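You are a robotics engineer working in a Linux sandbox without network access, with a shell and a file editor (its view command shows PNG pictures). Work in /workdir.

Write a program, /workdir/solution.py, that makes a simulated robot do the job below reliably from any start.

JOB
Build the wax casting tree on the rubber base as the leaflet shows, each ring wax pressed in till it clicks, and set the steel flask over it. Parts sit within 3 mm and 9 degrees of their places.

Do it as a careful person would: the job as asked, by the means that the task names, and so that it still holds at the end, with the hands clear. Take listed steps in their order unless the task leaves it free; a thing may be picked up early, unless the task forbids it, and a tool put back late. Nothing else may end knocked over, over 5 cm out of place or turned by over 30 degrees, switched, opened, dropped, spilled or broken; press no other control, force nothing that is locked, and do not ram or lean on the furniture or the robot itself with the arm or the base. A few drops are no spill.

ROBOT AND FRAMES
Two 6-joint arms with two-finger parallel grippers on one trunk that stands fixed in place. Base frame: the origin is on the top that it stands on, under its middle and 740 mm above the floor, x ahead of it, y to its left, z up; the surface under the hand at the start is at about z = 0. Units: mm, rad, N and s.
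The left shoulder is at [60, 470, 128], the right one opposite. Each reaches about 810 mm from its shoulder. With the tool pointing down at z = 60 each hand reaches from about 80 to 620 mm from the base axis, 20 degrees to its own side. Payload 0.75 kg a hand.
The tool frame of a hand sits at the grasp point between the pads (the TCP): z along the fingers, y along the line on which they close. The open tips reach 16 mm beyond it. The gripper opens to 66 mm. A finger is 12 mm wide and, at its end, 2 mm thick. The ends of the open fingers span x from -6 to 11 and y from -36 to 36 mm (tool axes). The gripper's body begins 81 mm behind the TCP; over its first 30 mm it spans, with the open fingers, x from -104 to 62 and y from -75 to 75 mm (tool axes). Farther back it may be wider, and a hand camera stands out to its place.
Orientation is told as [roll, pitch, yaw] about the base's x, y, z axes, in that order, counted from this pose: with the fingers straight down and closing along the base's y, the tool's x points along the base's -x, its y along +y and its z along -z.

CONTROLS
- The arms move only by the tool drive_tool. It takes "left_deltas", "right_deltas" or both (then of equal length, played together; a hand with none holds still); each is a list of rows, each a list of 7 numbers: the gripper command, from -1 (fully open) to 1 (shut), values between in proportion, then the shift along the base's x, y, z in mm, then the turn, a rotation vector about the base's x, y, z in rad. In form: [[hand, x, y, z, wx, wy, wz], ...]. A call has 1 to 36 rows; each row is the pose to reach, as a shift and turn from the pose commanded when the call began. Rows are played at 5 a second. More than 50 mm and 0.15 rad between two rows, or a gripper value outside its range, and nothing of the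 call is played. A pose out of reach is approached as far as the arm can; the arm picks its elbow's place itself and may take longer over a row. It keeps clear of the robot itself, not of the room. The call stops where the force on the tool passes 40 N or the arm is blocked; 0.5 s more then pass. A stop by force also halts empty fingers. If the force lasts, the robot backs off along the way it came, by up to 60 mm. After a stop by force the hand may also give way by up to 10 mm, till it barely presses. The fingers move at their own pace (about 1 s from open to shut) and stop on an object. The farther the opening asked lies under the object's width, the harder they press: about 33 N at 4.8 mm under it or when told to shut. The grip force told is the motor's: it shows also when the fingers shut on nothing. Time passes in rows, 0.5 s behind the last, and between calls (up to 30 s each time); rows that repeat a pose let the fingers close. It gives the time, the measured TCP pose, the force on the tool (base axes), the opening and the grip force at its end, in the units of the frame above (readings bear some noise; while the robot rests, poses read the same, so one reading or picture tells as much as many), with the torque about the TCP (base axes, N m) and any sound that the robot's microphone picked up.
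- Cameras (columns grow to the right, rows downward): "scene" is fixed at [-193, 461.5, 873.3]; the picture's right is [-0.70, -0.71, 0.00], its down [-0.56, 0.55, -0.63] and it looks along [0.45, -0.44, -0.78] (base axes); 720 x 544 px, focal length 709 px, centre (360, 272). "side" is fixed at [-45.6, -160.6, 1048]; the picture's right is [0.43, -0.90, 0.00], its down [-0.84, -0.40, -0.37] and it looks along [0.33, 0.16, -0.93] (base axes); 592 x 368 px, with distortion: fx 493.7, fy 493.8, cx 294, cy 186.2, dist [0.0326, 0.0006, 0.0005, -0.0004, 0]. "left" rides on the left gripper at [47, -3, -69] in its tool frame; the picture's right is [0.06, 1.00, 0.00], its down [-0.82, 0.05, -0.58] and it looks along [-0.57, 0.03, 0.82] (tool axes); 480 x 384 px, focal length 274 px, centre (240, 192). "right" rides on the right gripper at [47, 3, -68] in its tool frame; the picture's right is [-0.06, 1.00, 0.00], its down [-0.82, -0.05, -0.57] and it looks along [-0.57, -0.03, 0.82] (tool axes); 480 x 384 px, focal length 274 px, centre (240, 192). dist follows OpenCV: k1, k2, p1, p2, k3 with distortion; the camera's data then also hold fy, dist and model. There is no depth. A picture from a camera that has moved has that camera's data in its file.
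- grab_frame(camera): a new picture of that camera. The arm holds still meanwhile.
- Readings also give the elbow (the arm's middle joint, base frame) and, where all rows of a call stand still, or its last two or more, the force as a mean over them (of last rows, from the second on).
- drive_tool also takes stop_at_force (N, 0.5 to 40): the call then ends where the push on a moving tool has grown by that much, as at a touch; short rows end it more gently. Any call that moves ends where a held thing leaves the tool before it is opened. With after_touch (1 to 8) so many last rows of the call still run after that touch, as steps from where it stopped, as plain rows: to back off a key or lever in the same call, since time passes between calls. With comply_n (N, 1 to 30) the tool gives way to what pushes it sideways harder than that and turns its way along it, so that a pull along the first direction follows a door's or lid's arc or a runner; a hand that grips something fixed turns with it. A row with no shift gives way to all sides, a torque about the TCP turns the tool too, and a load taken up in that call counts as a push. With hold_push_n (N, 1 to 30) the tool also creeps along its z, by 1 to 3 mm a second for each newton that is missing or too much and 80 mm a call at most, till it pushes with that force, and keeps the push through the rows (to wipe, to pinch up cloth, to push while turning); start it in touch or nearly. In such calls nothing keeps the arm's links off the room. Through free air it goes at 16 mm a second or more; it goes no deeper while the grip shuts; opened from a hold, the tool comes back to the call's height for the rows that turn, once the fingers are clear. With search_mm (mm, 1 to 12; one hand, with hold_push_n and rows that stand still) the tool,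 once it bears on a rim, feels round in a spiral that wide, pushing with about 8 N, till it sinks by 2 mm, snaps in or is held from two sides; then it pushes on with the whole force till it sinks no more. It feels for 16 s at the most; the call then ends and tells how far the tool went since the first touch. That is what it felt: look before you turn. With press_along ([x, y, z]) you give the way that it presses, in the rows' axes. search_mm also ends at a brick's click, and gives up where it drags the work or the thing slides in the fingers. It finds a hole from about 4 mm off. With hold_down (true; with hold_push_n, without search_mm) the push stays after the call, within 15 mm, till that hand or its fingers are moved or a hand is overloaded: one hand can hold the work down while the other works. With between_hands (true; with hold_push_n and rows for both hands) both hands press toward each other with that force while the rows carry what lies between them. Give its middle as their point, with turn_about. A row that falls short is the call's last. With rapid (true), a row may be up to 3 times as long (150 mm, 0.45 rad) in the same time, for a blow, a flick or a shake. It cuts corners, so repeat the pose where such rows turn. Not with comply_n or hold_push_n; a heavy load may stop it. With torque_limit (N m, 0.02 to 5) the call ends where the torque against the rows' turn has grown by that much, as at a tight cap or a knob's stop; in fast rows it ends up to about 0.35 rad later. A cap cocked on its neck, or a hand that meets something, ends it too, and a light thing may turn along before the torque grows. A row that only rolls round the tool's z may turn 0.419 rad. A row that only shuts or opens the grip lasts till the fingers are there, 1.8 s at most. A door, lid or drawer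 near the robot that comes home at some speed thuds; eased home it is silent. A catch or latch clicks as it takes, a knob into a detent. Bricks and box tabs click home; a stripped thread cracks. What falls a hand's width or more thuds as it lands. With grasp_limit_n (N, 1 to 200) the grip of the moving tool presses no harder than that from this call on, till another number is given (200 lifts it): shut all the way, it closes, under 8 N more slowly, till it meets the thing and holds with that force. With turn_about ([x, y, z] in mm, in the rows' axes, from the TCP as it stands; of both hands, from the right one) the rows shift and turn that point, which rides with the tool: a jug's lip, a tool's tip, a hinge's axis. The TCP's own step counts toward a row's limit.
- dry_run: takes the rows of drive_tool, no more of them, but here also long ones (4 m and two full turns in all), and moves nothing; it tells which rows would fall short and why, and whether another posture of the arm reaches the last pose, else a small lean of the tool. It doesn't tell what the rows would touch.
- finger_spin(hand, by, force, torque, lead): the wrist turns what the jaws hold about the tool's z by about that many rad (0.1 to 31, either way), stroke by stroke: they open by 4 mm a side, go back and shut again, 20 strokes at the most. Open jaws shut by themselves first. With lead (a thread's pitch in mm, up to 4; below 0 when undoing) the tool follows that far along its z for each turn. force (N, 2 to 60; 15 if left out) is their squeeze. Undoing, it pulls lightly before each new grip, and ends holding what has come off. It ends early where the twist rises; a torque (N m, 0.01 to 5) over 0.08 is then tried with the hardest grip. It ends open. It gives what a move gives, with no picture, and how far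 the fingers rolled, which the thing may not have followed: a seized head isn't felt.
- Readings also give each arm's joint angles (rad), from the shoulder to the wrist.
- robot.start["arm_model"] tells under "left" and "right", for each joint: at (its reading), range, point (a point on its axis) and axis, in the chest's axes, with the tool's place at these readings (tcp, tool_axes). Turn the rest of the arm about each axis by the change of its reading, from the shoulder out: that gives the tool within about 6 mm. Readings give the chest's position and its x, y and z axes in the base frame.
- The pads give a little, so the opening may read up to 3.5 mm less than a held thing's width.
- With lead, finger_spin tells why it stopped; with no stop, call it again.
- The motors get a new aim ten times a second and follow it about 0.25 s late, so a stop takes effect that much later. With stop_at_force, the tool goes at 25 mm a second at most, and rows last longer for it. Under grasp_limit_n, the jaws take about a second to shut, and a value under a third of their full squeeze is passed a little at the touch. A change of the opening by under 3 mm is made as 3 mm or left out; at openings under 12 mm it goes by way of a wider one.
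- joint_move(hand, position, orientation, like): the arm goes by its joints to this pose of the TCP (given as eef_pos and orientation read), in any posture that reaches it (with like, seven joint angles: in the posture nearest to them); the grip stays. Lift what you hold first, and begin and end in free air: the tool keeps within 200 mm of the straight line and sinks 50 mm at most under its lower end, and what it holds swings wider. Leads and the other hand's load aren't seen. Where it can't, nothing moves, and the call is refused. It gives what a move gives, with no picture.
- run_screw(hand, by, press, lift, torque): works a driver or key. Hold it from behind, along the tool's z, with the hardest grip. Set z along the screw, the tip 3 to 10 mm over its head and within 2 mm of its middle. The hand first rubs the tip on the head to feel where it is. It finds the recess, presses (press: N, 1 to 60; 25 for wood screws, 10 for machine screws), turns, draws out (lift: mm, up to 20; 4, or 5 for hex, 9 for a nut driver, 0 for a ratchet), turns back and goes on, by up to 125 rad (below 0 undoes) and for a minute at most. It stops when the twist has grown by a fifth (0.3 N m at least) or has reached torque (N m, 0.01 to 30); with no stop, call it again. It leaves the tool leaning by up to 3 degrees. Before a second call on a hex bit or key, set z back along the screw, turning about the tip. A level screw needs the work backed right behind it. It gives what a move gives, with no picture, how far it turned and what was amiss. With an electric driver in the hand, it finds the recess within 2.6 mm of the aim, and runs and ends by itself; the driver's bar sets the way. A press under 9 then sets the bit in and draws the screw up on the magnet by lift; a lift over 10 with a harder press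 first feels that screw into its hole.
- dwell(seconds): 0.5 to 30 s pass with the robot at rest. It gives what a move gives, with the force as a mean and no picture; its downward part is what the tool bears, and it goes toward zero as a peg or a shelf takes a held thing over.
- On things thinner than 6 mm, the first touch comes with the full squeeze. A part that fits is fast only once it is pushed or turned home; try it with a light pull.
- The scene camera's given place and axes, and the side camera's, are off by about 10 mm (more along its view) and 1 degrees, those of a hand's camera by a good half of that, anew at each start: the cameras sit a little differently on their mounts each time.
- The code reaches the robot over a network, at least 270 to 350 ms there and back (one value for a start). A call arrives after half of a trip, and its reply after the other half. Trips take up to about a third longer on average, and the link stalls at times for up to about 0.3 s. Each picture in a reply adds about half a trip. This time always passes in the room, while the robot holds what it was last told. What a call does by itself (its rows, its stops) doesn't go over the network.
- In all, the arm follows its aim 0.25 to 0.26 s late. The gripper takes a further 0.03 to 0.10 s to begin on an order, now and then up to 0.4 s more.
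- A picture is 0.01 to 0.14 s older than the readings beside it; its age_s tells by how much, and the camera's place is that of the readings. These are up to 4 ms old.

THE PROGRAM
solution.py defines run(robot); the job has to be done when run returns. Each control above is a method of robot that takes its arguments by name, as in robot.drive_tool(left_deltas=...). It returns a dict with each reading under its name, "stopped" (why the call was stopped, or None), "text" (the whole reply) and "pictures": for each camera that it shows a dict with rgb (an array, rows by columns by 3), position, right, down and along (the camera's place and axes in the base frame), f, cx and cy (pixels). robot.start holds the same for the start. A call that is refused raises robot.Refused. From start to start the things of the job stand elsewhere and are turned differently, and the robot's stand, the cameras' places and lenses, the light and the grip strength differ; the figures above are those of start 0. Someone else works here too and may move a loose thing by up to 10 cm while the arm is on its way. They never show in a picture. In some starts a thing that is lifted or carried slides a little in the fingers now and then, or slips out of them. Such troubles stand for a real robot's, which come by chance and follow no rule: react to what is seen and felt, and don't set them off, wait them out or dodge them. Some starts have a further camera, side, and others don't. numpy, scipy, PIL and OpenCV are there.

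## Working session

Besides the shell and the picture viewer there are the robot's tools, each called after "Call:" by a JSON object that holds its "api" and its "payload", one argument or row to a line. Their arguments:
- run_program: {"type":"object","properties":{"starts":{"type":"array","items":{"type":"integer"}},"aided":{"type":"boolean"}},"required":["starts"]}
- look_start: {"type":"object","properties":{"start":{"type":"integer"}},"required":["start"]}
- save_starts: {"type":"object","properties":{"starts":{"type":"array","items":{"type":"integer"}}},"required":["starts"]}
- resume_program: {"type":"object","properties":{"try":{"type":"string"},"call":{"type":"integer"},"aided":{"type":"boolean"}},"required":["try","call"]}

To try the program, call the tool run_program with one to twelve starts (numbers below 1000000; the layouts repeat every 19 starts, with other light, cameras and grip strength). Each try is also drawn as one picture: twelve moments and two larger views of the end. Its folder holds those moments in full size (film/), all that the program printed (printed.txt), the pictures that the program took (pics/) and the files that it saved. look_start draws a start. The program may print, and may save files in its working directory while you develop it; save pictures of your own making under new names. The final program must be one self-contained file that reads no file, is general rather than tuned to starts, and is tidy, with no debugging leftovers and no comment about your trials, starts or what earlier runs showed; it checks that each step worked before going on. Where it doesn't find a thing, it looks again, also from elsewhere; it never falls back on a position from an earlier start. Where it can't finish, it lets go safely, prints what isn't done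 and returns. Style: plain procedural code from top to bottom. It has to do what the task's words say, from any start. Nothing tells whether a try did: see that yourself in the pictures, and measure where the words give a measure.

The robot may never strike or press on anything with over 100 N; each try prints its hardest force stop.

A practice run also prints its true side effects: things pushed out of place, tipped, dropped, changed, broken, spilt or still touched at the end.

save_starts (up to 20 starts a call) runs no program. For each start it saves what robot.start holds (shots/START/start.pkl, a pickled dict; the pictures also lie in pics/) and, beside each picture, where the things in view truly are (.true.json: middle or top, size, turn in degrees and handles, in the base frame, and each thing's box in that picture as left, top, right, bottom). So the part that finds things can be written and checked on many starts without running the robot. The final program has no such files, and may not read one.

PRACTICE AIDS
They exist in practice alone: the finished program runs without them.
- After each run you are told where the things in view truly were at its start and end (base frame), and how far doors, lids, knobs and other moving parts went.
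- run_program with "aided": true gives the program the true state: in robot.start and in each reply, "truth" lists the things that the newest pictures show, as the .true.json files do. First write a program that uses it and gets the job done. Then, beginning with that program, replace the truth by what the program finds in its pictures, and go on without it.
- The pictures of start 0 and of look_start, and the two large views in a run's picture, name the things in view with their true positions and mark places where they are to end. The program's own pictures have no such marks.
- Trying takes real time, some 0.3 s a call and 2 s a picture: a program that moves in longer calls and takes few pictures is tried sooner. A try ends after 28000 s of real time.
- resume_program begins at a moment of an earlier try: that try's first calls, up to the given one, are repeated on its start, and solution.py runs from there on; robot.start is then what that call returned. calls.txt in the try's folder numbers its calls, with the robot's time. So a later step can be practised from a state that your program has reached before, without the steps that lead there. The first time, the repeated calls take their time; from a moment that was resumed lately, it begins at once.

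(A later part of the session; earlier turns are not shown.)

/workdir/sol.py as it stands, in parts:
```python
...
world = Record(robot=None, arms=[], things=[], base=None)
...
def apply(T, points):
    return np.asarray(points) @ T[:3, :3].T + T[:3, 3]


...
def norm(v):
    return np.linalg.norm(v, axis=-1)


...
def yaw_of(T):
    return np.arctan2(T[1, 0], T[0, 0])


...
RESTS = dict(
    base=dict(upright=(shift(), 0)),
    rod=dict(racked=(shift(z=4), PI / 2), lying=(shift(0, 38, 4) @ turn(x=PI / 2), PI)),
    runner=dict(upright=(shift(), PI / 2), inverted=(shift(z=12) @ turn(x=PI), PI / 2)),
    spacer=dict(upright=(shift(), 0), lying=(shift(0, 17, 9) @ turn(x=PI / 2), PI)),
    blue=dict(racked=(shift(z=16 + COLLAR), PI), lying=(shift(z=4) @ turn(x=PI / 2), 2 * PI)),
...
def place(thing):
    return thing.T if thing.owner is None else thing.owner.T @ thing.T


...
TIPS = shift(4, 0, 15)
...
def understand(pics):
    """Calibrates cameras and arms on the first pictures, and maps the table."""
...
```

Call:
{"api": "run_program", "payload": {
  "starts": [0,1,2,3,4,5,6,7,8,9],
  "aided": true
}}

```text
start 0: the program ran to its end; ended at 72 s after 46 calls; force stops 0; side effects: none; picture: runs/009_start0/film.png
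truly, at the start (base frame, mm): rubber sprue base middle [222.0, 23.0, 11.0], turned -16.0 degrees; red sprue rod middle [360.0, 120.0, 42.0], turned -90.0 degrees; orange wax runner middle [100.0, 189.0, 6.0], turned 65.0 degrees; red wax spacer middle [405.0, -145.0, 17.0], turned 177.0 degrees; yellow wax runner middle [442.0, 409.0, 6.0], turned -158.0 degrees; steel casting flask middle [372.0, -364.0, 60.0], turned -162.0 degrees; blue ring wax middle [270.0, 310.0, 25.0], turned 0.0 degrees; blue ring wax middle [270.0, 270.0, 25.0], turned 0.0 degrees; blue ring wax middle [270.0, 230.0, 25.0], turned 0.0 degrees; blue ring wax middle [270.0, 190.0, 25.0], turned 0.0 degrees; green ring wax middle [247.0, -87.0, 4.0], turned 140.0 degrees; green ring wax middle [416.0, -50.0, 4.0], turned -109.0 degrees; green ring wax middle [116.0, -90.0, 4.0], turned 36.0 degrees; green ring wax middle [407.0, 3.0, 4.0], turned -64.0 degrees; purple ring wax middle [311.0, -221.0, 5.0], turned -68.0 degrees; casting leaflet middle [586.0, 73.0, 133.0], turned -84.0 degrees
truly, at the end (base frame, mm): rubber sprue base middle [222.0, 23.0, 11.0], turned -16.0 degrees; red sprue rod middle [360.0, 120.0, 42.0], turned -90.0 degrees; orange wax runner middle [100.0, 189.0, 6.0], turned 65.0 degrees; red wax spacer middle [405.0, -145.0, 17.0], turned 177.0 degrees; yellow wax runner middle [442.0, 409.0, 6.0], turned -158.0 degrees; steel casting flask middle [372.0, -364.0, 60.0], turned -162.0 degrees; blue ring wax middle [270.0, 310.0, 25.0], turned 0.0 degrees; blue ring wax middle [270.0, 270.0, 25.0], turned 0.0 degrees; blue ring wax middle [270.0, 230.0, 25.0], turned 0.0 degrees; blue ring wax middle [270.0, 190.0, 25.0], turned 0.0 degrees; green ring wax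 middle [247.0, -87.0, 4.0], turned 140.0 degrees; green ring wax middle [416.0, -50.0, 4.0], turned -109.0 degrees; green ring wax middle [116.0, -90.0, 4.0], turned 36.0 degrees; green ring wax middle [407.0, 3.0, 4.0], turned -64.0 degrees; purple ring wax middle [311.0, -221.0, 5.0], turned -68.0 degrees

start 1: the program ran to its end; ended at 74 s after 46 calls; force stops 0; side effects: none; picture: runs/009_start1/film.png
truly, at the start (base frame, mm): rubber sprue base middle [285.0, 15.0, 11.0], turned -95.0 degrees; red sprue rod middle [360.0, 120.0, 42.0], turned -90.0 degrees; orange wax runner middle [260.0, 408.0, 6.0], turned 14.0 degrees; red wax spacer middle [183.0, 42.0, 17.0], turned -92.0 degrees; yellow wax runner middle [598.0, 228.0, 6.0], turned 128.0 degrees; steel casting flask middle [117.0, -216.0, 60.0], turned 131.0 degrees; blue ring wax middle [270.0, 310.0, 25.0], turned 0.0 degrees; blue ring wax middle [270.0, 270.0, 25.0], turned 0.0 degrees; blue ring wax middle [270.0, 230.0, 25.0], turned 0.0 degrees; blue ring wax middle [270.0, 190.0, 25.0], turned 0.0 degrees; green ring wax middle [406.0, 12.0, 4.0], turned 106.0 degrees; green ring wax middle [230.0, -401.0, 4.0], turned -96.0 degrees; green ring wax middle [408.0, -117.0, 4.0], turned 166.0 degrees; green ring wax middle [365.0, -229.0, 4.0], turned 179.0 degrees; purple ring wax middle [255.0, 106.0, 5.0], turned 88.0 degrees; casting leaflet middle [564.0, -54.0, 133.0], turned -86.0 degrees
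truly, at the end (base frame, mm): rubber sprue base middle [285.0, 15.0, 11.0], turned -95.0 degrees; red sprue rod middle [360.0, 120.0, 42.0], turned -90.0 degrees; orange wax runner middle [260.0, 408.0, 6.0], turned 14.0 degrees; red wax spacer middle [183.0, 42.0, 17.0], turned -92.0 degrees; yellow wax runner middle [598.0, 228.0, 6.0], turned 128.0 degrees; steel casting flask middle [117.0, -216.0, 60.0], turned 131.0 degrees; blue ring wax middle [270.0, 310.0, 25.0], turned 0.0 degrees; blue ring wax middle [270.0, 270.0, 25.0], turned 0.0 degrees; blue ring wax middle [270.0, 230.0, 25.0], turned 0.0 degrees; blue ring wax middle [270.0, 190.0, 25.0], turned 0.0 degrees; green ring wax middle [406.0, 12.0, 4.0], turned 106.0 degrees; green ring wax middle [230.0, -401.0, 4.0], turned -96.0 degrees; green ring wax middle [408.0, -117.0, 4.0], turned 166.0 degrees; green ring wax middle [365.0, -229.0, 4.0], turned 179.0 degrees; purple ring wax middle [255.0, 106.0, 5.0], turned 88.0 degrees

start 2: the program ran to its end; ended at 67 s after 46 calls; force stops 0; side effects: none; picture: runs/009_start2/film.png
truly, at the start (base frame, mm): rubber sprue base middle [139.0, 230.0, 11.0], turned -101.0 degrees; red sprue rod middle [360.0, 120.0, 42.0], turned -90.0 degrees; orange wax runner middle [340.0, 267.0, 6.0], turned 170.0 degrees; red wax spacer middle [250.0, -32.0, 17.0], turned 50.0 degrees; yellow wax runner middle [206.0, 422.0, 6.0], turned -91.0 degrees; steel casting flask middle [336.0, -221.0, 60.0], turned 132.0 degrees; blue ring wax middle [270.0, 310.0, 25.0], turned 0.0 degrees; blue ring wax middle [270.0, 270.0, 25.0], turned 0.0 degrees; blue ring wax middle [270.0, 230.0, 25.0], turned 0.0 degrees; blue ring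 wax middle [270.0, 190.0, 25.0], turned 0.0 degrees; green ring wax middle [387.0, -6.0, 4.0], turned 82.0 degrees; green ring wax middle [97.0, -303.0, 4.0], turned -49.0 degrees; green ring wax middle [471.0, -28.0, 4.0], turned -91.0 degrees; green ring wax middle [310.0, -57.0, 4.0], turned 121.0 degrees; purple ring wax middle [426.0, -95.0, 5.0], turned 55.0 degrees
truly, at the end (base frame, mm): rubber sprue base middle [139.0, 230.0, 11.0], turned -101.0 degrees; red sprue rod middle [360.0, 120.0, 42.0], turned -90.0 degrees; orange wax runner middle [340.0, 267.0, 6.0], turned 170.0 degrees; red wax spacer middle [250.0, -32.0, 17.0], turned 50.0 degrees; yellow wax runner middle [206.0, 422.0, 6.0], turned -91.0 degrees; steel casting flask middle [336.0, -221.0, 60.0], turned 132.0 degrees; blue ring wax middle [270.0, 310.0, 25.0], turned 0.0 degrees; blue ring wax middle [270.0, 270.0, 25.0], turned 0.0 degrees; blue ring wax middle [270.0, 230.0, 25.0], turned 0.0 degrees; blue ring wax middle [270.0, 190.0, 25.0], turned 0.0 degrees; green ring wax middle [387.0, -6.0, 4.0], turned 82.0 degrees; green ring wax middle [97.0, -303.0, 4.0], turned -49.0 degrees; green ring wax middle [471.0, -28.0, 4.0], turned -91.0 degrees; green ring wax middle [310.0, -57.0, 4.0], turned 121.0 degrees; purple ring wax middle [426.0, -95.0, 5.0], turned 55.0 degrees

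start 3: the program ran to its end; ended at 76 s after 46 calls; force stops 0; side effects: none; picture: runs/009_start3/film.png
truly, at the start (base frame, mm): rubber sprue base middle [146.0, -80.0, 11.0], turned -63.0 degrees; red sprue rod middle [260.0, 120.0, 42.0], turned -90.0 degrees; orange wax runner middle [342.0, 50.0, 6.0], turned -161.0 degrees; red wax spacer middle [323.0, -212.0, 17.0], turned -67.0 degrees; yellow wax runner middle [422.0, 361.0, 6.0], turned -139.0 degrees; steel casting flask middle [300.0, -59.0, 60.0], turned -95.0 degrees; blue ring wax middle [170.0, 310.0, 25.0], turned 0.0 degrees; blue ring wax middle [170.0, 270.0, 25.0], turned 0.0 degrees; blue ring wax middle [170.0, 230.0, 25.0], turned 0.0 degrees; blue ring wax middle [170.0, 190.0, 25.0], turned 0.0 degrees; green ring wax middle [241.0, -253.0, 4.0], turned -43.0 degrees; green ring wax middle [-16.0, -95.0, 4.0], turned -108.0 degrees; green ring wax middle [279.0, -200.0, 4.0], turned -153.0 degrees; green ring wax middle [-38.0, -303.0, 4.0], turned 38.0 degrees; purple ring wax middle [141.0, 62.0, 5.0], turned 35.0 degrees; casting leaflet middle [507.0, -49.0, 133.0], turned -93.0 degrees
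truly, at the end (base frame, mm): rubber sprue base middle [146.0, -80.0, 11.0], turned -63.0 degrees; red sprue rod middle [260.0, 120.0, 42.0], turned -90.0 degrees; orange wax runner middle [342.0, 50.0, 6.0], turned -161.0 degrees; red wax spacer middle [323.0, -212.0, 17.0], turned -67.0 degrees; yellow wax runner middle [422.0, 361.0, 6.0], turned -139.0 degrees; steel casting flask middle [300.0, -59.0, 60.0], turned -95.0 degrees; blue ring wax middle [170.0, 310.0, 25.0], turned 0.0 degrees; blue ring wax middle [170.0, 270.0, 25.0], turned 0.0 degrees; blue ring wax middle [170.0, 230.0, 25.0], turned 0.0 degrees; blue ring wax middle [170.0, 190.0, 25.0], turned 0.0 degrees; green ring wax middle [241.0, -253.0, 4.0], turned -43.0 degrees; green ring wax middle [-16.0, -95.0, 4.0], turned -108.0 degrees; green ring wax middle [279.0, -200.0, 4.0], turned -153.0 degrees; green ring wax middle [-38.0, -303.0, 4.0], turned 38.0 degrees; purple ring wax middle [141.0, 62.0, 5.0], turned 35.0 degrees

start 4: the program ran to its end; ended at 72 s after 46 calls; force stops 0; side effects: none; picture: runs/009_start4/film.png
truly, at the start (base frame, mm): rubber sprue base middle [305.0, 3.0, 11.0], turned 104.0 degrees; red sprue rod middle [360.0, 120.0, 42.0], turned -90.0 degrees; orange wax runner middle [360.0, 272.0, 6.0], turned -79.0 degrees; red wax spacer middle [230.0, -137.0, 17.0], turned -157.0 degrees; yellow wax runner middle [196.0, 182.0, 6.0], turned -18.0 degrees; steel casting flask middle [337.0, -243.0, 60.0], turned -87.0 degrees; blue ring wax middle [270.0, 310.0, 25.0], turned 0.0 degrees; blue ring wax middle [270.0, 270.0, 25.0], turned 0.0 degrees; blue ring wax middle [270.0, 230.0, 25.0], turned 0.0 degrees; blue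 ring wax middle [270.0, 190.0, 25.0], turned 0.0 degrees; green ring wax middle [414.0, -19.0, 4.0], turned 144.0 degrees; green ring wax middle [136.0, 22.0, 4.0], turned 150.0 degrees; green ring wax middle [161.0, -168.0, 4.0], turned -169.0 degrees; green ring wax middle [341.0, -378.0, 4.0], turned -9.0 degrees; purple ring wax middle [422.0, -185.0, 5.0], turned 5.0 degrees; casting leaflet middle [584.0, 66.0, 133.0], turned -88.0 degrees
truly, at the end (base frame, mm): rubber sprue base middle [305.0, 3.0, 11.0], turned 104.0 degrees; red sprue rod middle [360.0, 120.0, 42.0], turned -90.0 degrees; orange wax runner middle [360.0, 272.0, 6.0], turned -79.0 degrees; red wax spacer middle [230.0, -137.0, 17.0], turned -157.0 degrees; yellow wax runner middle [196.0, 182.0, 6.0], turned -18.0 degrees; steel casting flask middle [337.0, -243.0, 60.0], turned -87.0 degrees; blue ring wax middle [270.0, 310.0, 25.0], turned 0.0 degrees; blue ring wax middle [270.0, 270.0, 25.0], turned 0.0 degrees; blue ring wax middle [270.0, 230.0, 25.0], turned 0.0 degrees; blue ring wax middle [270.0, 190.0, 25.0], turned 0.0 degrees; green ring wax middle [414.0, -19.0, 4.0], turned 144.0 degrees; green ring wax middle [136.0, 22.0, 4.0], turned 150.0 degrees; green ring wax middle [161.0, -168.0, 4.0], turned -169.0 degrees; green ring wax middle [341.0, -378.0, 4.0], turned -9.0 degrees; purple ring wax middle [422.0, -185.0, 5.0], turned 5.0 degrees

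start 5: the program ran to its end; ended at 73 s after 46 calls; force stops 0; side effects: none; picture: runs/009_start5/film.png
truly, at the start (base frame, mm): rubber sprue base middle [332.0, 8.0, 11.0], turned -40.0 degrees; red sprue rod middle [360.0, 120.0, 42.0], turned -90.0 degrees; orange wax runner middle [386.0, 211.0, 6.0], turned -75.0 degrees; red wax spacer middle [148.0, 9.0, 17.0], turned 3.0 degrees; yellow wax runner middle [430.0, 431.0, 6.0], turned -60.0 degrees; steel casting flask middle [341.0, -218.0, 60.0], turned 92.0 degrees; blue ring wax middle [270.0, 310.0, 25.0], turned 0.0 degrees; blue ring wax middle [270.0, 270.0, 25.0], turned 0.0 degrees; blue ring wax middle [270.0, 230.0, 25.0], turned 0.0 degrees; blue ring wax middle [270.0, 190.0, 25.0], turned 0.0 degrees; green ring wax middle [350.0, -387.0, 4.0], turned 22.0 degrees; green ring wax middle [458.0, -106.0, 4.0], turned 68.0 degrees; green ring wax middle [467.0, -221.0, 4.0], turned 59.0 degrees; green ring wax middle [527.0, -267.0, 4.0], turned 118.0 degrees; purple ring wax middle [301.0, -428.0, 5.0], turned 177.0 degrees; casting leaflet middle [604.0, 32.0, 133.0], turned -92.0 degrees
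truly, at the end (base frame, mm): rubber sprue base middle [332.0, 8.0, 11.0], turned -40.0 degrees; red sprue rod middle [360.0, 120.0, 42.0], turned -90.0 degrees; orange wax runner middle [386.0, 211.0, 6.0], turned -75.0 degrees; red wax spacer middle [148.0, 9.0, 17.0], turned 3.0 degrees; yellow wax runner middle [430.0, 431.0, 6.0], turned -60.0 degrees; steel casting flask middle [341.0, -218.0, 60.0], turned 92.0 degrees; blue ring wax middle [270.0, 310.0, 25.0], turned 0.0 degrees; blue ring wax middle [270.0, 270.0, 25.0], turned 0.0 degrees; blue ring wax middle [270.0, 230.0, 25.0], turned 0.0 degrees; blue ring wax middle [270.0, 190.0, 25.0], turned 0.0 degrees; green ring wax middle [350.0, -387.0, 4.0], turned 22.0 degrees; green ring wax middle [458.0, -106.0, 4.0], turned 68.0 degrees; green ring wax middle [467.0, -221.0, 4.0], turned 59.0 degrees; green ring wax middle [527.0, -267.0, 4.0], turned 118.0 degrees; purple ring wax middle [301.0, -428.0, 5.0], turned 177.0 degrees

start 6: the program ran to its end; ended at 73 s after 46 calls; force stops 0; side effects: none; picture: runs/009_start6/film.png
truly, at the start (base frame, mm): rubber sprue base middle [291.0, -3.0, 11.0], turned 3.0 degrees; red sprue rod middle [360.0, 120.0, 42.0], turned -90.0 degrees; orange wax runner middle [440.0, 200.0, 6.0], turned 83.0 degrees; red wax spacer middle [484.0, 13.0, 17.0], turned 120.0 degrees; yellow wax runner middle [361.0, 377.0, 6.0], turned 97.0 degrees; steel casting flask middle [382.0, -181.0, 60.0], turned 16.0 degrees; blue ring wax middle [270.0, 310.0, 25.0], turned 0.0 degrees; blue ring wax middle [270.0, 270.0, 25.0], turned 0.0 degrees; blue ring wax middle [270.0, 230.0, 25.0], turned 0.0 degrees; blue ring wax middle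 [270.0, 190.0, 25.0], turned 0.0 degrees; green ring wax middle [344.0, -297.0, 4.0], turned -146.0 degrees; green ring wax middle [134.0, -140.0, 4.0], turned 101.0 degrees; green ring wax middle [239.0, -418.0, 4.0], turned -171.0 degrees; green ring wax middle [466.0, -250.0, 4.0], turned 11.0 degrees; purple ring wax middle [173.0, -282.0, 5.0], turned 33.0 degrees; casting leaflet middle [623.0, 72.0, 133.0], turned -89.0 degrees
truly, at the end (base frame, mm): rubber sprue base middle [291.0, -3.0, 11.0], turned 3.0 degrees; red sprue rod middle [360.0, 120.0, 42.0], turned -90.0 degrees; orange wax runner middle [440.0, 200.0, 6.0], turned 83.0 degrees; red wax spacer middle [484.0, 13.0, 17.0], turned 120.0 degrees; yellow wax runner middle [361.0, 377.0, 6.0], turned 97.0 degrees; steel casting flask middle [382.0, -181.0, 60.0], turned 16.0 degrees; blue ring wax middle [270.0, 310.0, 25.0], turned 0.0 degrees; blue ring wax middle [270.0, 270.0, 25.0], turned 0.0 degrees; blue ring wax middle [270.0, 230.0, 25.0], turned 0.0 degrees; blue ring wax middle [270.0, 190.0, 25.0], turned 0.0 degrees; green ring wax middle [344.0, -297.0, 4.0], turned -146.0 degrees; green ring wax middle [134.0, -140.0, 4.0], turned 101.0 degrees; green ring wax middle [239.0, -418.0, 4.0], turned -171.0 degrees; green ring wax middle [466.0, -250.0, 4.0], turned 11.0 degrees; purple ring wax middle [173.0, -282.0, 5.0], turned 33.0 degrees

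start 7: the program ran to its end; ended at 76 s after 46 calls; force stops 0; side effects: none; picture: runs/009_start7/film.png
truly, at the start (base frame, mm): rubber sprue base middle [288.0, 36.0, 11.0], turned 93.0 degrees; red sprue rod middle [360.0, 120.0, 42.0], turned -90.0 degrees; orange wax runner middle [346.0, 263.0, 6.0], turned -83.0 degrees; red wax spacer middle [364.0, -229.0, 17.0], turned 88.0 degrees; yellow wax runner middle [344.0, 358.0, 6.0], turned 106.0 degrees; steel casting flask middle [417.0, -138.0, 60.0], turned -56.0 degrees; blue ring wax middle [270.0, 310.0, 25.0], turned 0.0 degrees; blue ring wax middle [270.0, 270.0, 25.0], turned 0.0 degrees; blue ring wax middle [270.0, 230.0, 25.0], turned 0.0 degrees; blue ring wax middle [270.0, 190.0, 25.0], turned 0.0 degrees; green ring wax middle [411.0, -358.0, 4.0], turned -42.0 degrees; green ring wax middle [188.0, -21.0, 4.0], turned -5.0 degrees; green ring wax middle [437.0, -290.0, 4.0], turned -4.0 degrees; green ring wax middle [243.0, -420.0, 4.0], turned 19.0 degrees; purple ring wax middle [309.0, -141.0, 5.0], turned -160.0 degrees; casting leaflet middle [601.0, -12.0, 133.0], turned -89.0 degrees
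truly, at the end (base frame, mm): rubber sprue base middle [288.0, 36.0, 11.0], turned 93.0 degrees; red sprue rod middle [360.0, 120.0, 42.0], turned -90.0 degrees; orange wax runner middle [346.0, 263.0, 6.0], turned -83.0 degrees; red wax spacer middle [364.0, -229.0, 17.0], turned 88.0 degrees; yellow wax runner middle [344.0, 358.0, 6.0], turned 106.0 degrees; steel casting flask middle [417.0, -138.0, 60.0], turned -56.0 degrees; blue ring wax middle [270.0, 310.0, 25.0], turned 0.0 degrees; blue ring wax middle [270.0, 270.0, 25.0], turned 0.0 degrees; blue ring wax middle [270.0, 230.0, 25.0], turned 0.0 degrees; blue ring wax middle [270.0, 190.0, 25.0], turned 0.0 degrees; green ring wax middle [411.0, -358.0, 4.0], turned -42.0 degrees; green ring wax middle [188.0, -21.0, 4.0], turned -5.0 degrees; green ring wax middle [437.0, -290.0, 4.0], turned -4.0 degrees; green ring wax middle [243.0, -420.0, 4.0], turned 19.0 degrees; purple ring wax middle [309.0, -141.0, 5.0], turned -160.0 degrees

start 8: the program ran to its end; ended at 71 s after 46 calls; force stops 0; side effects: none; picture: runs/009_start8/film.png
truly, at the start (base frame, mm): rubber sprue base middle [144.0, -42.0, 11.0], turned 70.0 degrees; red sprue rod middle [260.0, 120.0, 42.0], turned -90.0 degrees; orange wax runner middle [118.0, 102.0, 6.0], turned 103.0 degrees; red wax spacer middle [237.0, -233.0, 17.0], turned 73.0 degrees; yellow wax runner middle [458.0, 329.0, 6.0], turned 65.0 degrees; steel casting flask middle [284.0, -135.0, 60.0], turned -71.0 degrees; blue ring wax middle [170.0, 310.0, 25.0], turned 0.0 degrees; blue ring wax middle [170.0, 270.0, 25.0], turned 0.0 degrees; blue ring wax middle [170.0, 230.0, 25.0], turned 0.0 degrees; blue ring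 wax middle [170.0, 190.0, 25.0], turned 0.0 degrees; green ring wax middle [43.0, -216.0, 4.0], turned -161.0 degrees; green ring wax middle [264.0, -6.0, 4.0], turned 29.0 degrees; green ring wax middle [228.0, 73.0, 4.0], turned 108.0 degrees; green ring wax middle [244.0, -341.0, 4.0], turned 14.0 degrees; purple ring wax middle [278.0, 160.0, 5.0], turned 102.0 degrees; casting leaflet middle [481.0, -91.0, 133.0], turned -90.0 degrees
truly, at the end (base frame, mm): rubber sprue base middle [144.0, -42.0, 11.0], turned 70.0 degrees; red sprue rod middle [260.0, 120.0, 42.0], turned -90.0 degrees; orange wax runner middle [118.0, 102.0, 6.0], turned 103.0 degrees; red wax spacer middle [237.0, -233.0, 17.0], turned 73.0 degrees; yellow wax runner middle [458.0, 329.0, 6.0], turned 65.0 degrees; steel casting flask middle [284.0, -135.0, 60.0], turned -71.0 degrees; blue ring wax middle [170.0, 310.0, 25.0], turned 0.0 degrees; blue ring wax middle [170.0, 270.0, 25.0], turned 0.0 degrees; blue ring wax middle [170.0, 230.0, 25.0], turned 0.0 degrees; blue ring wax middle [170.0, 190.0, 25.0], turned 0.0 degrees; green ring wax middle [43.0, -216.0, 4.0], turned -161.0 degrees; green ring wax middle [264.0, -6.0, 4.0], turned 29.0 degrees; green ring wax middle [228.0, 73.0, 4.0], turned 108.0 degrees; green ring wax middle [244.0, -341.0, 4.0], turned 14.0 degrees; purple ring wax middle [278.0, 160.0, 5.0], turned 102.0 degrees; casting leaflet middle [481.0, -91.0, 133.0], turned -90.0 degrees

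start 9: the program ran to its end; ended at 70 s after 46 calls; force stops 0; side effects: none; picture: runs/009_start9/film.png
truly, at the start (base frame, mm): rubber sprue base middle [213.0, 15.0, 11.0], turned -101.0 degrees; red sprue rod middle [360.0, 120.0, 42.0], turned -90.0 degrees; orange wax runner middle [429.0, 319.0, 6.0], turned -30.0 degrees; red wax spacer middle [371.0, -35.0, 17.0], turned 88.0 degrees; yellow wax runner middle [173.0, 368.0, 6.0], turned -79.0 degrees; steel casting flask middle [331.0, -206.0, 60.0], turned -77.0 degrees; blue ring wax middle [270.0, 310.0, 25.0], turned 0.0 degrees; blue ring wax middle [270.0, 270.0, 25.0], turned 0.0 degrees; blue ring wax middle [270.0, 230.0, 25.0], turned 0.0 degrees; blue ring wax middle [270.0, 190.0, 25.0], turned 0.0 degrees; green ring wax middle [265.0, -83.0, 4.0], turned -62.0 degrees; green ring wax middle [207.0, -271.0, 4.0], turned 158.0 degrees; green ring wax middle [311.0, -410.0, 4.0], turned -66.0 degrees; green ring wax middle [102.0, -323.0, 4.0], turned 106.0 degrees; purple ring wax middle [402.0, -309.0, 5.0], turned 169.0 degrees; casting leaflet middle [608.0, -51.0, 133.0], turned -95.0 degrees
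truly, at the end (base frame, mm): rubber sprue base middle [213.0, 15.0, 11.0], turned -101.0 degrees; red sprue rod middle [360.0, 120.0, 42.0], turned -90.0 degrees; orange wax runner middle [429.0, 319.0, 6.0], turned -30.0 degrees; red wax spacer middle [371.0, -35.0, 17.0], turned 88.0 degrees; yellow wax runner middle [173.0, 368.0, 6.0], turned -79.0 degrees; steel casting flask middle [331.0, -206.0, 60.0], turned -77.0 degrees; blue ring wax middle [270.0, 310.0, 25.0], turned 0.0 degrees; blue ring wax middle [270.0, 270.0, 25.0], turned 0.0 degrees; blue ring wax middle [270.0, 230.0, 25.0], turned 0.0 degrees; blue ring wax middle [270.0, 190.0, 25.0], turned 0.0 degrees; green ring wax middle [265.0, -83.0, 4.0], turned -62.0 degrees; green ring wax middle [207.0, -271.0, 4.0], turned 158.0 degrees; green ring wax middle [311.0, -410.0, 4.0], turned -66.0 degrees; green ring wax middle [102.0, -323.0, 4.0], turned 106.0 degrees; purple ring wax middle [402.0, -309.0, 5.0], turned 169.0 degrees
```

Call:
{"api": "run_program", "payload": {
  "starts": [10,11,12,13,14,15,16,17,18],
  "aided": true
}}

```text
start 10: the program ran to its end; ended at 70 s after 46 calls; force stops 0; side effects: none; picture: runs/010_start10/film.png
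truly, at the start (base frame, mm): rubber sprue base middle [260.0, 67.0, 11.0], turned 78.0 degrees; red sprue rod middle [360.0, 120.0, 42.0], turned -90.0 degrees; orange wax runner middle [392.0, 13.0, 6.0], turned 100.0 degrees; red wax spacer middle [271.0, -460.0, 17.0], turned -15.0 degrees; yellow wax runner middle [405.0, 218.0, 6.0], turned 20.0 degrees; steel casting flask middle [377.0, -188.0, 60.0], turned -143.0 degrees; blue ring wax middle [270.0, 310.0, 25.0], turned 0.0 degrees; blue ring wax middle [270.0, 270.0, 25.0], turned 0.0 degrees; blue ring wax middle [270.0, 230.0, 25.0], turned 0.0 degrees; blue ring wax middle [270.0, 190.0, 25.0], turned 0.0 degrees; green ring wax middle [232.0, -75.0, 4.0], turned 132.0 degrees; green ring wax middle [161.0, -271.0, 4.0], turned -105.0 degrees; green ring wax middle [442.0, -313.0, 4.0], turned 132.0 degrees; green ring wax middle [171.0, -132.0, 4.0], turned 123.0 degrees; purple ring wax middle [393.0, -79.0, 5.0], turned 127.0 degrees; casting leaflet middle [576.0, 82.0, 133.0], turned -91.0 degrees
truly, at the end (base frame, mm): rubber sprue base middle [260.0, 67.0, 11.0], turned 78.0 degrees; red sprue rod middle [360.0, 120.0, 42.0], turned -90.0 degrees; orange wax runner middle [392.0, 13.0, 6.0], turned 100.0 degrees; red wax spacer middle [271.0, -460.0, 17.0], turned -15.0 degrees; yellow wax runner middle [405.0, 218.0, 6.0], turned 20.0 degrees; steel casting flask middle [377.0, -188.0, 60.0], turned -143.0 degrees; blue ring wax middle [270.0, 310.0, 25.0], turned 0.0 degrees; blue ring wax middle [270.0, 270.0, 25.0], turned 0.0 degrees; blue ring wax middle [270.0, 230.0, 25.0], turned 0.0 degrees; blue ring wax middle [270.0, 190.0, 25.0], turned 0.0 degrees; green ring wax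 middle [232.0, -75.0, 4.0], turned 132.0 degrees; green ring wax middle [161.0, -271.0, 4.0], turned -105.0 degrees; green ring wax middle [442.0, -313.0, 4.0], turned 132.0 degrees; green ring wax middle [171.0, -132.0, 4.0], turned 123.0 degrees; purple ring wax middle [393.0, -79.0, 5.0], turned 127.0 degrees

start 11: the program ran to its end; ended at 73 s after 46 calls; force stops 0; side effects: none; picture: runs/010_start11/film.png
truly, at the start (base frame, mm): rubber sprue base middle [307.0, 3.0, 11.0], turned -108.0 degrees; red sprue rod middle [260.0, 120.0, 42.0], turned -90.0 degrees; orange wax runner middle [350.0, 119.0, 6.0], turned 89.0 degrees; red wax spacer middle [314.0, -196.0, 17.0], turned 164.0 degrees; yellow wax runner middle [240.0, 248.0, 6.0], turned -25.0 degrees; steel casting flask middle [73.0, -257.0, 60.0], turned 34.0 degrees; blue ring wax middle [170.0, 310.0, 25.0], turned 0.0 degrees; blue ring wax middle [170.0, 270.0, 25.0], turned 0.0 degrees; blue ring wax middle [170.0, 230.0, 25.0], turned 0.0 degrees; blue ring wax middle [170.0, 190.0, 25.0], turned 0.0 degrees; green ring wax middle [260.0, -269.0, 4.0], turned -165.0 degrees; green ring wax middle [209.0, -261.0, 4.0], turned 151.0 degrees; green ring wax middle [122.0, 27.0, 4.0], turned 128.0 degrees; green ring wax middle [204.0, 7.0, 4.0], turned 64.0 degrees; purple ring wax middle [187.0, -391.0, 5.0], turned -63.0 degrees; casting leaflet middle [511.0, -56.0, 133.0], turned -87.0 degrees
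truly, at the end (base frame, mm): rubber sprue base middle [307.0, 3.0, 11.0], turned -108.0 degrees; red sprue rod middle [260.0, 120.0, 42.0], turned -90.0 degrees; orange wax runner middle [350.0, 119.0, 6.0], turned 89.0 degrees; red wax spacer middle [314.0, -196.0, 17.0], turned 164.0 degrees; yellow wax runner middle [240.0, 248.0, 6.0], turned -25.0 degrees; steel casting flask middle [73.0, -257.0, 60.0], turned 34.0 degrees; blue ring wax middle [170.0, 310.0, 25.0], turned 0.0 degrees; blue ring wax middle [170.0, 270.0, 25.0], turned 0.0 degrees; blue ring wax middle [170.0, 230.0, 25.0], turned 0.0 degrees; blue ring wax middle [170.0, 190.0, 25.0], turned 0.0 degrees; green ring wax middle [260.0, -269.0, 4.0], turned -165.0 degrees; green ring wax middle [209.0, -261.0, 4.0], turned 151.0 degrees; green ring wax middle [122.0, 27.0, 4.0], turned 128.0 degrees; green ring wax middle [204.0, 7.0, 4.0], turned 64.0 degrees; purple ring wax middle [187.0, -391.0, 5.0], turned -63.0 degrees

start 12: the program ran to its end; ended at 73 s after 46 calls; force stops 0; side effects: none; picture: runs/010_start12/film.png
truly, at the start (base frame, mm): rubber sprue base middle [316.0, -34.0, 11.0], turned 159.0 degrees; red sprue rod middle [360.0, 120.0, 42.0], turned -90.0 degrees; orange wax runner middle [202.0, 185.0, 6.0], turned -84.0 degrees; red wax spacer middle [209.0, -114.0, 17.0], turned -157.0 degrees; yellow wax runner middle [444.0, 362.0, 6.0], turned 11.0 degrees; steel casting flask middle [382.0, -316.0, 60.0], turned -3.0 degrees; blue ring wax middle [270.0, 310.0, 25.0], turned 0.0 degrees; blue ring wax middle [270.0, 270.0, 25.0], turned 0.0 degrees; blue ring wax middle [270.0, 230.0, 25.0], turned 0.0 degrees; blue ring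 wax middle [270.0, 190.0, 25.0], turned 0.0 degrees; green ring wax middle [373.0, -140.0, 4.0], turned -7.0 degrees; green ring wax middle [325.0, 70.0, 4.0], turned 57.0 degrees; green ring wax middle [309.0, -412.0, 4.0], turned -65.0 degrees; green ring wax middle [165.0, -238.0, 4.0], turned 99.0 degrees; purple ring wax middle [237.0, -419.0, 5.0], turned -44.0 degrees; casting leaflet middle [537.0, 38.0, 133.0], turned -89.0 degrees
truly, at the end (base frame, mm): rubber sprue base middle [316.0, -34.0, 11.0], turned 159.0 degrees; red sprue rod middle [360.0, 120.0, 42.0], turned -90.0 degrees; orange wax runner middle [202.0, 185.0, 6.0], turned -84.0 degrees; red wax spacer middle [209.0, -114.0, 17.0], turned -157.0 degrees; yellow wax runner middle [444.0, 362.0, 6.0], turned 11.0 degrees; steel casting flask middle [382.0, -316.0, 60.0], turned -3.0 degrees; blue ring wax middle [270.0, 310.0, 25.0], turned 0.0 degrees; blue ring wax middle [270.0, 270.0, 25.0], turned 0.0 degrees; blue ring wax middle [270.0, 230.0, 25.0], turned 0.0 degrees; blue ring wax middle [270.0, 190.0, 25.0], turned 0.0 degrees; green ring wax middle [373.0, -140.0, 4.0], turned -7.0 degrees; green ring wax middle [325.0, 70.0, 4.0], turned 57.0 degrees; green ring wax middle [309.0, -412.0, 4.0], turned -65.0 degrees; green ring wax middle [165.0, -238.0, 4.0], turned 99.0 degrees; purple ring wax middle [237.0, -419.0, 5.0], turned -44.0 degrees

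start 13: the program ran to its end; ended at 74 s after 46 calls; force stops 0; side effects: none; picture: runs/010_start13/film.png
truly, at the start (base frame, mm): rubber sprue base middle [242.0, 31.0, 11.0], turned -56.0 degrees; red sprue rod middle [360.0, 120.0, 42.0], turned -90.0 degrees; orange wax runner middle [384.0, -35.0, 6.0], turned -78.0 degrees; red wax spacer middle [300.0, -204.0, 17.0], turned -32.0 degrees; yellow wax runner middle [308.0, 419.0, 6.0], turned 75.0 degrees; steel casting flask middle [223.0, -437.0, 60.0], turned 34.0 degrees; blue ring wax middle [270.0, 310.0, 25.0], turned 0.0 degrees; blue ring wax middle [270.0, 270.0, 25.0], turned 0.0 degrees; blue ring wax middle [270.0, 230.0, 25.0], turned 0.0 degrees; blue ring wax middle [270.0, 190.0, 25.0], turned 0.0 degrees; green ring wax middle [354.0, -223.0, 4.0], turned -59.0 degrees; green ring wax middle [133.0, -82.0, 4.0], turned -122.0 degrees; green ring wax middle [460.0, -226.0, 4.0], turned 109.0 degrees; green ring wax middle [441.0, -141.0, 4.0], turned -21.0 degrees; purple ring wax middle [217.0, -228.0, 5.0], turned -28.0 degrees; casting leaflet middle [605.0, -30.0, 133.0], turned -89.0 degrees
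truly, at the end (base frame, mm): rubber sprue base middle [242.0, 31.0, 11.0], turned -56.0 degrees; red sprue rod middle [360.0, 120.0, 42.0], turned -90.0 degrees; orange wax runner middle [384.0, -35.0, 6.0], turned -78.0 degrees; red wax spacer middle [300.0, -204.0, 17.0], turned -32.0 degrees; yellow wax runner middle [308.0, 419.0, 6.0], turned 75.0 degrees; steel casting flask middle [223.0, -437.0, 60.0], turned 34.0 degrees; blue ring wax middle [270.0, 310.0, 25.0], turned 0.0 degrees; blue ring wax middle [270.0, 270.0, 25.0], turned 0.0 degrees; blue ring wax middle [270.0, 230.0, 25.0], turned 0.0 degrees; blue ring wax middle [270.0, 190.0, 25.0], turned 0.0 degrees; green ring wax middle [354.0, -223.0, 4.0], turned -59.0 degrees; green ring wax middle [133.0, -82.0, 4.0], turned -122.0 degrees; green ring wax middle [460.0, -226.0, 4.0], turned 109.0 degrees; green ring wax middle [441.0, -141.0, 4.0], turned -21.0 degrees; purple ring wax middle [217.0, -228.0, 5.0], turned -28.0 degrees

start 14: the program ran to its end; ended at 73 s after 46 calls; force stops 0; side effects: none; picture: runs/010_start14/film.png
truly, at the start (base frame, mm): rubber sprue base middle [339.0, -172.0, 11.0], turned -32.0 degrees; red sprue rod middle [360.0, 120.0, 42.0], turned -90.0 degrees; orange wax runner middle [416.0, 253.0, 6.0], turned 62.0 degrees; red wax spacer middle [199.0, -89.0, 17.0], turned -25.0 degrees; yellow wax runner middle [305.0, 451.0, 6.0], turned 140.0 degrees; steel casting flask middle [408.0, -383.0, 60.0], turned -165.0 degrees; blue ring wax middle [270.0, 310.0, 25.0], turned 0.0 degrees; blue ring wax middle [270.0, 270.0, 25.0], turned 0.0 degrees; blue ring wax middle [270.0, 230.0, 25.0], turned 0.0 degrees; blue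 ring wax middle [270.0, 190.0, 25.0], turned 0.0 degrees; green ring wax middle [183.0, -367.0, 4.0], turned -101.0 degrees; green ring wax middle [91.0, -21.0, 4.0], turned -172.0 degrees; green ring wax middle [274.0, -27.0, 4.0], turned 114.0 degrees; green ring wax middle [168.0, -261.0, 4.0], turned 111.0 degrees; purple ring wax middle [438.0, 70.0, 5.0], turned 133.0 degrees; casting leaflet middle [601.0, 22.0, 133.0], turned -94.0 degrees
truly, at the end (base frame, mm): rubber sprue base middle [339.0, -172.0, 11.0], turned -32.0 degrees; red sprue rod middle [360.0, 120.0, 42.0], turned -90.0 degrees; orange wax runner middle [416.0, 253.0, 6.0], turned 62.0 degrees; red wax spacer middle [199.0, -89.0, 17.0], turned -25.0 degrees; yellow wax runner middle [305.0, 451.0, 6.0], turned 140.0 degrees; steel casting flask middle [408.0, -383.0, 60.0], turned -165.0 degrees; blue ring wax middle [270.0, 310.0, 25.0], turned 0.0 degrees; blue ring wax middle [270.0, 270.0, 25.0], turned 0.0 degrees; blue ring wax middle [270.0, 230.0, 25.0], turned 0.0 degrees; blue ring wax middle [270.0, 190.0, 25.0], turned 0.0 degrees; green ring wax middle [183.0, -367.0, 4.0], turned -101.0 degrees; green ring wax middle [91.0, -21.0, 4.0], turned -172.0 degrees; green ring wax middle [274.0, -27.0, 4.0], turned 114.0 degrees; green ring wax middle [168.0, -261.0, 4.0], turned 111.0 degrees; purple ring wax middle [438.0, 70.0, 5.0], turned 133.0 degrees

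start 15: the program ran to its end; ended at 71 s after 46 calls; force stops 0; side effects: none; picture: runs/010_start15/film.png
truly, at the start (base frame, mm): rubber sprue base middle [322.0, -74.0, 11.0], turned 94.0 degrees; red sprue rod middle [360.0, 120.0, 42.0], turned -90.0 degrees; orange wax runner middle [113.0, 195.0, 6.0], turned 62.0 degrees; red wax spacer middle [221.0, -425.0, 17.0], turned -93.0 degrees; yellow wax runner middle [177.0, -13.0, 6.0], turned 32.0 degrees; steel casting flask middle [185.0, -309.0, 60.0], turned 106.0 degrees; blue ring wax middle [270.0, 310.0, 25.0], turned 0.0 degrees; blue ring wax middle [270.0, 270.0, 25.0], turned 0.0 degrees; blue ring wax middle [270.0, 230.0, 25.0], turned 0.0 degrees; blue ring wax middle [270.0, 190.0, 25.0], turned 0.0 degrees; green ring wax middle [327.0, -293.0, 4.0], turned 28.0 degrees; green ring wax middle [330.0, -191.0, 4.0], turned 120.0 degrees; green ring wax middle [135.0, -127.0, 4.0], turned -63.0 degrees; green ring wax middle [454.0, -274.0, 4.0], turned 129.0 degrees; purple ring wax middle [449.0, -21.0, 5.0], turned 123.0 degrees; casting leaflet middle [612.0, -2.0, 133.0], turned -94.0 degrees
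truly, at the end (base frame, mm): rubber sprue base middle [322.0, -74.0, 11.0], turned 94.0 degrees; red sprue rod middle [360.0, 120.0, 42.0], turned -90.0 degrees; orange wax runner middle [113.0, 195.0, 6.0], turned 62.0 degrees; red wax spacer middle [221.0, -425.0, 17.0], turned -93.0 degrees; yellow wax runner middle [177.0, -13.0, 6.0], turned 32.0 degrees; steel casting flask middle [185.0, -309.0, 60.0], turned 106.0 degrees; blue ring wax middle [270.0, 310.0, 25.0], turned 0.0 degrees; blue ring wax middle [270.0, 270.0, 25.0], turned 0.0 degrees; blue ring wax middle [270.0, 230.0, 25.0], turned 0.0 degrees; blue ring wax middle [270.0, 190.0, 25.0], turned 0.0 degrees; green ring wax middle [327.0, -293.0, 4.0], turned 28.0 degrees; green ring wax middle [330.0, -191.0, 4.0], turned 120.0 degrees; green ring wax middle [135.0, -127.0, 4.0], turned -63.0 degrees; green ring wax middle [454.0, -274.0, 4.0], turned 129.0 degrees; purple ring wax middle [449.0, -21.0, 5.0], turned 123.0 degrees

start 16: the program ran to its end; ended at 74 s after 46 calls; force stops 0; side effects: none; picture: runs/010_start16/film.png
truly, at the start (base frame, mm): rubber sprue base middle [385.0, -159.0, 11.0], turned -10.0 degrees; red sprue rod middle [360.0, 120.0, 42.0], turned -90.0 degrees; orange wax runner middle [104.0, 284.0, 6.0], turned 112.0 degrees; red wax spacer middle [152.0, 0.0, 17.0], turned -1.0 degrees; yellow wax runner middle [420.0, 301.0, 6.0], turned -158.0 degrees; steel casting flask middle [387.0, -401.0, 60.0], turned -75.0 degrees; blue ring wax middle [270.0, 310.0, 25.0], turned 0.0 degrees; blue ring wax middle [270.0, 270.0, 25.0], turned 0.0 degrees; blue ring wax middle [270.0, 230.0, 25.0], turned 0.0 degrees; blue ring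 wax middle [270.0, 190.0, 25.0], turned 0.0 degrees; green ring wax middle [416.0, 50.0, 4.0], turned -59.0 degrees; green ring wax middle [295.0, -59.0, 4.0], turned 45.0 degrees; green ring wax middle [182.0, -359.0, 4.0], turned -126.0 degrees; green ring wax middle [363.0, -301.0, 4.0], turned 111.0 degrees; purple ring wax middle [236.0, 107.0, 5.0], turned 130.0 degrees; casting leaflet middle [590.0, -50.0, 133.0], turned -89.0 degrees
truly, at the end (base frame, mm): rubber sprue base middle [385.0, -159.0, 11.0], turned -10.0 degrees; red sprue rod middle [360.0, 120.0, 42.0], turned -90.0 degrees; orange wax runner middle [104.0, 284.0, 6.0], turned 112.0 degrees; red wax spacer middle [152.0, 0.0, 17.0], turned -1.0 degrees; yellow wax runner middle [420.0, 301.0, 6.0], turned -158.0 degrees; steel casting flask middle [387.0, -401.0, 60.0], turned -75.0 degrees; blue ring wax middle [270.0, 310.0, 25.0], turned 0.0 degrees; blue ring wax middle [270.0, 270.0, 25.0], turned 0.0 degrees; blue ring wax middle [270.0, 230.0, 25.0], turned 0.0 degrees; blue ring wax middle [270.0, 190.0, 25.0], turned 0.0 degrees; green ring wax middle [416.0, 50.0, 4.0], turned -59.0 degrees; green ring wax middle [295.0, -59.0, 4.0], turned 45.0 degrees; green ring wax middle [182.0, -359.0, 4.0], turned -126.0 degrees; green ring wax middle [363.0, -301.0, 4.0], turned 111.0 degrees; purple ring wax middle [236.0, 107.0, 5.0], turned 130.0 degrees

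start 17: the program ran to its end; ended at 70 s after 46 calls; force stops 0; side effects: none; picture: runs/010_start17/film.png
truly, at the start (base frame, mm): rubber sprue base middle [66.0, -143.0, 11.0], turned -153.0 degrees; red sprue rod middle [360.0, 120.0, 42.0], turned -90.0 degrees; orange wax runner middle [156.0, 329.0, 6.0], turned -10.0 degrees; red wax spacer middle [363.0, 19.0, 17.0], turned 176.0 degrees; yellow wax runner middle [300.0, 426.0, 6.0], turned 112.0 degrees; steel casting flask middle [389.0, -256.0, 60.0], turned 39.0 degrees; blue ring wax middle [270.0, 310.0, 25.0], turned 0.0 degrees; blue ring wax middle [270.0, 270.0, 25.0], turned 0.0 degrees; blue ring wax middle [270.0, 230.0, 25.0], turned 0.0 degrees; blue ring wax middle [270.0, 190.0, 25.0], turned 0.0 degrees; green ring wax middle [300.0, 7.0, 4.0], turned 155.0 degrees; green ring wax middle [300.0, 91.0, 4.0], turned 134.0 degrees; green ring wax middle [208.0, -242.0, 4.0], turned -90.0 degrees; green ring wax middle [431.0, -104.0, 4.0], turned 148.0 degrees; purple ring wax middle [341.0, -358.0, 5.0], turned -89.0 degrees; casting leaflet middle [614.0, -46.0, 133.0], turned -90.0 degrees
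truly, at the end (base frame, mm): rubber sprue base middle [66.0, -143.0, 11.0], turned -153.0 degrees; red sprue rod middle [360.0, 120.0, 42.0], turned -90.0 degrees; orange wax runner middle [156.0, 329.0, 6.0], turned -10.0 degrees; red wax spacer middle [363.0, 19.0, 17.0], turned 176.0 degrees; yellow wax runner middle [300.0, 426.0, 6.0], turned 112.0 degrees; steel casting flask middle [389.0, -256.0, 60.0], turned 39.0 degrees; blue ring wax middle [270.0, 310.0, 25.0], turned 0.0 degrees; blue ring wax middle [270.0, 270.0, 25.0], turned 0.0 degrees; blue ring wax middle [270.0, 230.0, 25.0], turned 0.0 degrees; blue ring wax middle [270.0, 190.0, 25.0], turned 0.0 degrees; green ring wax middle [300.0, 7.0, 4.0], turned 155.0 degrees; green ring wax middle [300.0, 91.0, 4.0], turned 134.0 degrees; green ring wax middle [208.0, -242.0, 4.0], turned -90.0 degrees; purple ring wax middle [341.0, -358.0, 5.0], turned -89.0 degrees

start 18: the program ran to its end; ended at 75 s after 46 calls; force stops 0; side effects: none; picture: runs/010_start18/film.png
truly, at the start (base frame, mm): rubber sprue base middle [21.0, -134.0, 11.0], turned -29.0 degrees; red sprue rod middle [310.0, 120.0, 42.0], turned -90.0 degrees; orange wax runner middle [160.0, -54.0, 6.0], turned 166.0 degrees; red wax spacer middle [382.0, 15.0, 17.0], turned -76.0 degrees; yellow wax runner middle [136.0, 149.0, 6.0], turned -147.0 degrees; steel casting flask middle [349.0, -103.0, 60.0], turned -60.0 degrees; blue ring wax middle [220.0, 310.0, 25.0], turned 0.0 degrees; blue ring wax middle [220.0, 270.0, 25.0], turned 0.0 degrees; blue ring wax middle [220.0, 230.0, 25.0], turned 0.0 degrees; blue ring wax middle [220.0, 190.0, 25.0], turned 0.0 degrees; green ring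 wax middle [313.0, 28.0, 4.0], turned 56.0 degrees; green ring wax middle [129.0, -201.0, 4.0], turned -21.0 degrees; green ring wax middle [339.0, -280.0, 4.0], turned 157.0 degrees; green ring wax middle [301.0, -378.0, 4.0], turned -123.0 degrees; casting leaflet middle [536.0, 1.0, 133.0], turned -89.0 degrees
truly, at the end (base frame, mm): rubber sprue base middle [21.0, -134.0, 11.0], turned -29.0 degrees; red sprue rod middle [310.0, 120.0, 42.0], turned -90.0 degrees; orange wax runner middle [160.0, -54.0, 6.0], turned 166.0 degrees; red wax spacer middle [382.0, 15.0, 17.0], turned -76.0 degrees; yellow wax runner middle [136.0, 149.0, 6.0], turned -147.0 degrees; steel casting flask middle [349.0, -103.0, 60.0], turned -60.0 degrees; blue ring wax middle [220.0, 310.0, 25.0], turned 0.0 degrees; blue ring wax middle [220.0, 270.0, 25.0], turned 0.0 degrees; blue ring wax middle [220.0, 230.0, 25.0], turned 0.0 degrees; blue ring wax middle [220.0, 190.0, 25.0], turned 0.0 degrees; green ring wax middle [313.0, 28.0, 4.0], turned 56.0 degrees; green ring wax middle [129.0, -201.0, 4.0], turned -21.0 degrees; green ring wax middle [339.0, -280.0, 4.0], turned 157.0 degrees; green ring wax middle [301.0, -378.0, 4.0], turned -123.0 degrees
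```

```bash
cd /workdir && cat > u1.py <<'EOF'
import sys,pickle,glob,time
from sol import *
import sol
np.set_printoptions(precision=1,suppress=True,linewidth=200)
NAMES={'rubber sprue base':('base','black'),'red sprue rod':('rod','red'),'orange wax runner':('runner','orange'),'red wax spacer':('spacer','red'),'yellow wax runner':('runner','yellow'),'steel casting flask':('flask','steel'),'blue ring wax':('blue','blue'),'green ring wax':('green','green'),'purple ring wax':('purple','purple'),'casting leaflet':('leaflet',None)}
def load(k):
    f=sorted(glob.glob(f'runs/*_start{k}/survey.pkl'))[-1]
    world.arms,pics,truth=pickle.load(open(f,'rb'));world.things=[]
    return pics,truth
def compare(truth):
    out=[]
    for t in truth:
        key=NAMES.get(t['name'])
        if not key: continue
        c=np.array(t['centre'],float)
        cand=[(norm((apply(place(u),u.shape.middle)-c)[:2]),u) for u in world.things if (u.kind,u.colour)==key]
        if not cand: out.append(key[0]+':NONE');continue
        d,u=min(cand,key=lambda x:x[0])
        s=f'{key[0][:3]}:{d:.1f}'
        if u.kind in('green','purple','runner','rod','blue'):
            per=RESTS[u.kind][u.rest][1]
            e=(yaw_of(u.T)-np.radians(t['yaw'])+per/2)%per-per/2
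            s+=f'/{np.degrees(e):.0f}'
        out.append(s)
    return ' '.join(out)
if __name__=='__main__':
  for k in map(int,sys.argv[1:]):
    pics,truth=load(k);t0=time.time()
    understand(pics)
    print(k,f'{time.time()-t0:.0f}s',compare(truth),[t.kind[0] for t in world.things if t.colour=='wood'],flush=True)
    print('   ',[ (TIPS@a.camera)[:3,3] for a in world.arms],[a.errors[10:13] for a in world.arms])
    pickle.dump((world.arms,[(t.kind,t.colour,t.T,t.rest) for t in world.things]),open(f'shots/{k}/world.pkl','wb'))
EOF
export OMP_NUM_THREADS=1 OPENBLAS_NUM_THREADS=1; (python3 u1.py 0 6 > /tmp/a.txt 2>&1 &  python3 u1.py 1 2 > /tmp/b.txt 2>&1; wait); cat /tmp/a.txt /tmp/b.txt
```

```text
0 23s bas:2.0 rod:7.1/-6 run:0.5/1 spa:5.2 run:2.5/1 fla:5.0 blu:1.9/-5 blu:1.9/-3 blu:1.8/1 blu:2.3/7 gre:2.8/-1 gre:4.6/-0 gre:2.7/-1 gre:4.5/-0 pur:5.4/0 lea:6.0 ['b', 'r', 'r']
    [array([ 43.8,  -2.9, -64.7]), array([ 55.3,   3.6, -73.5])] [array([ 0.1, -0.5,  0.3]), array([-0.1, -0.1,  0.3])]
6 22s bas:2.9 rod:0.6/-4 run:1.8/1 spa:2.9 run:2.2/0 fla:3.2 blu:1.0/-4 blu:0.6/-3 blu:0.6/2 blu:0.2/-4 gre:4.2/1 gre:2.4/1 gre:4.3/0 gre:3.7/-1 pur:3.0/-1 lea:8.6 ['b', 'r', 'r']
    [array([ 46.2,  -2.9, -66. ]), array([ 55.1,   6.3, -70.3])] [array([0.1, 0.2, 0.3]), array([0.1, 0. , 0.3])]
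1 22s bas:9.3 rod:14.8/1 run:9.6/0 spa:8.6 run:9.5/-0 fla:8.1 blu:8.2/-4 blu:9.0/-11 blu:9.4/-1 blu:9.8/6 gre:9.3/-1 gre:4.3/-0 gre:9.0/-2 gre:9.1/-1 pur:8.2/1 lea:12.3 ['b', 'r', 'r']
    [array([ 43.8,  -0.2, -61.4]), array([ 54.4,   4. , -78.3])] [array([ 0.2, -0.2,  0.4]), array([-0.2,  0.1,  0.4])]
2 23s bas:0.8 rod:12.5/37 run:0.8/-0 spa:1.8 run:0.3/-0 fla:4.1 blu:0.8/7 blu:1.0/10 blu:1.1/3 blu:1.2/-4 gre:1.9/-1 gre:1.8/-0 gre:2.8/0 gre:1.8/-0 pur:1.1/2 ['b', 'r', 'r']
    [array([ 39.5,   2.1, -69.6]), array([ 51. ,   7.5, -73.1])] [array([-0.4, -0.3, -0. ]), array([0. , 0. , 0.1])]
```

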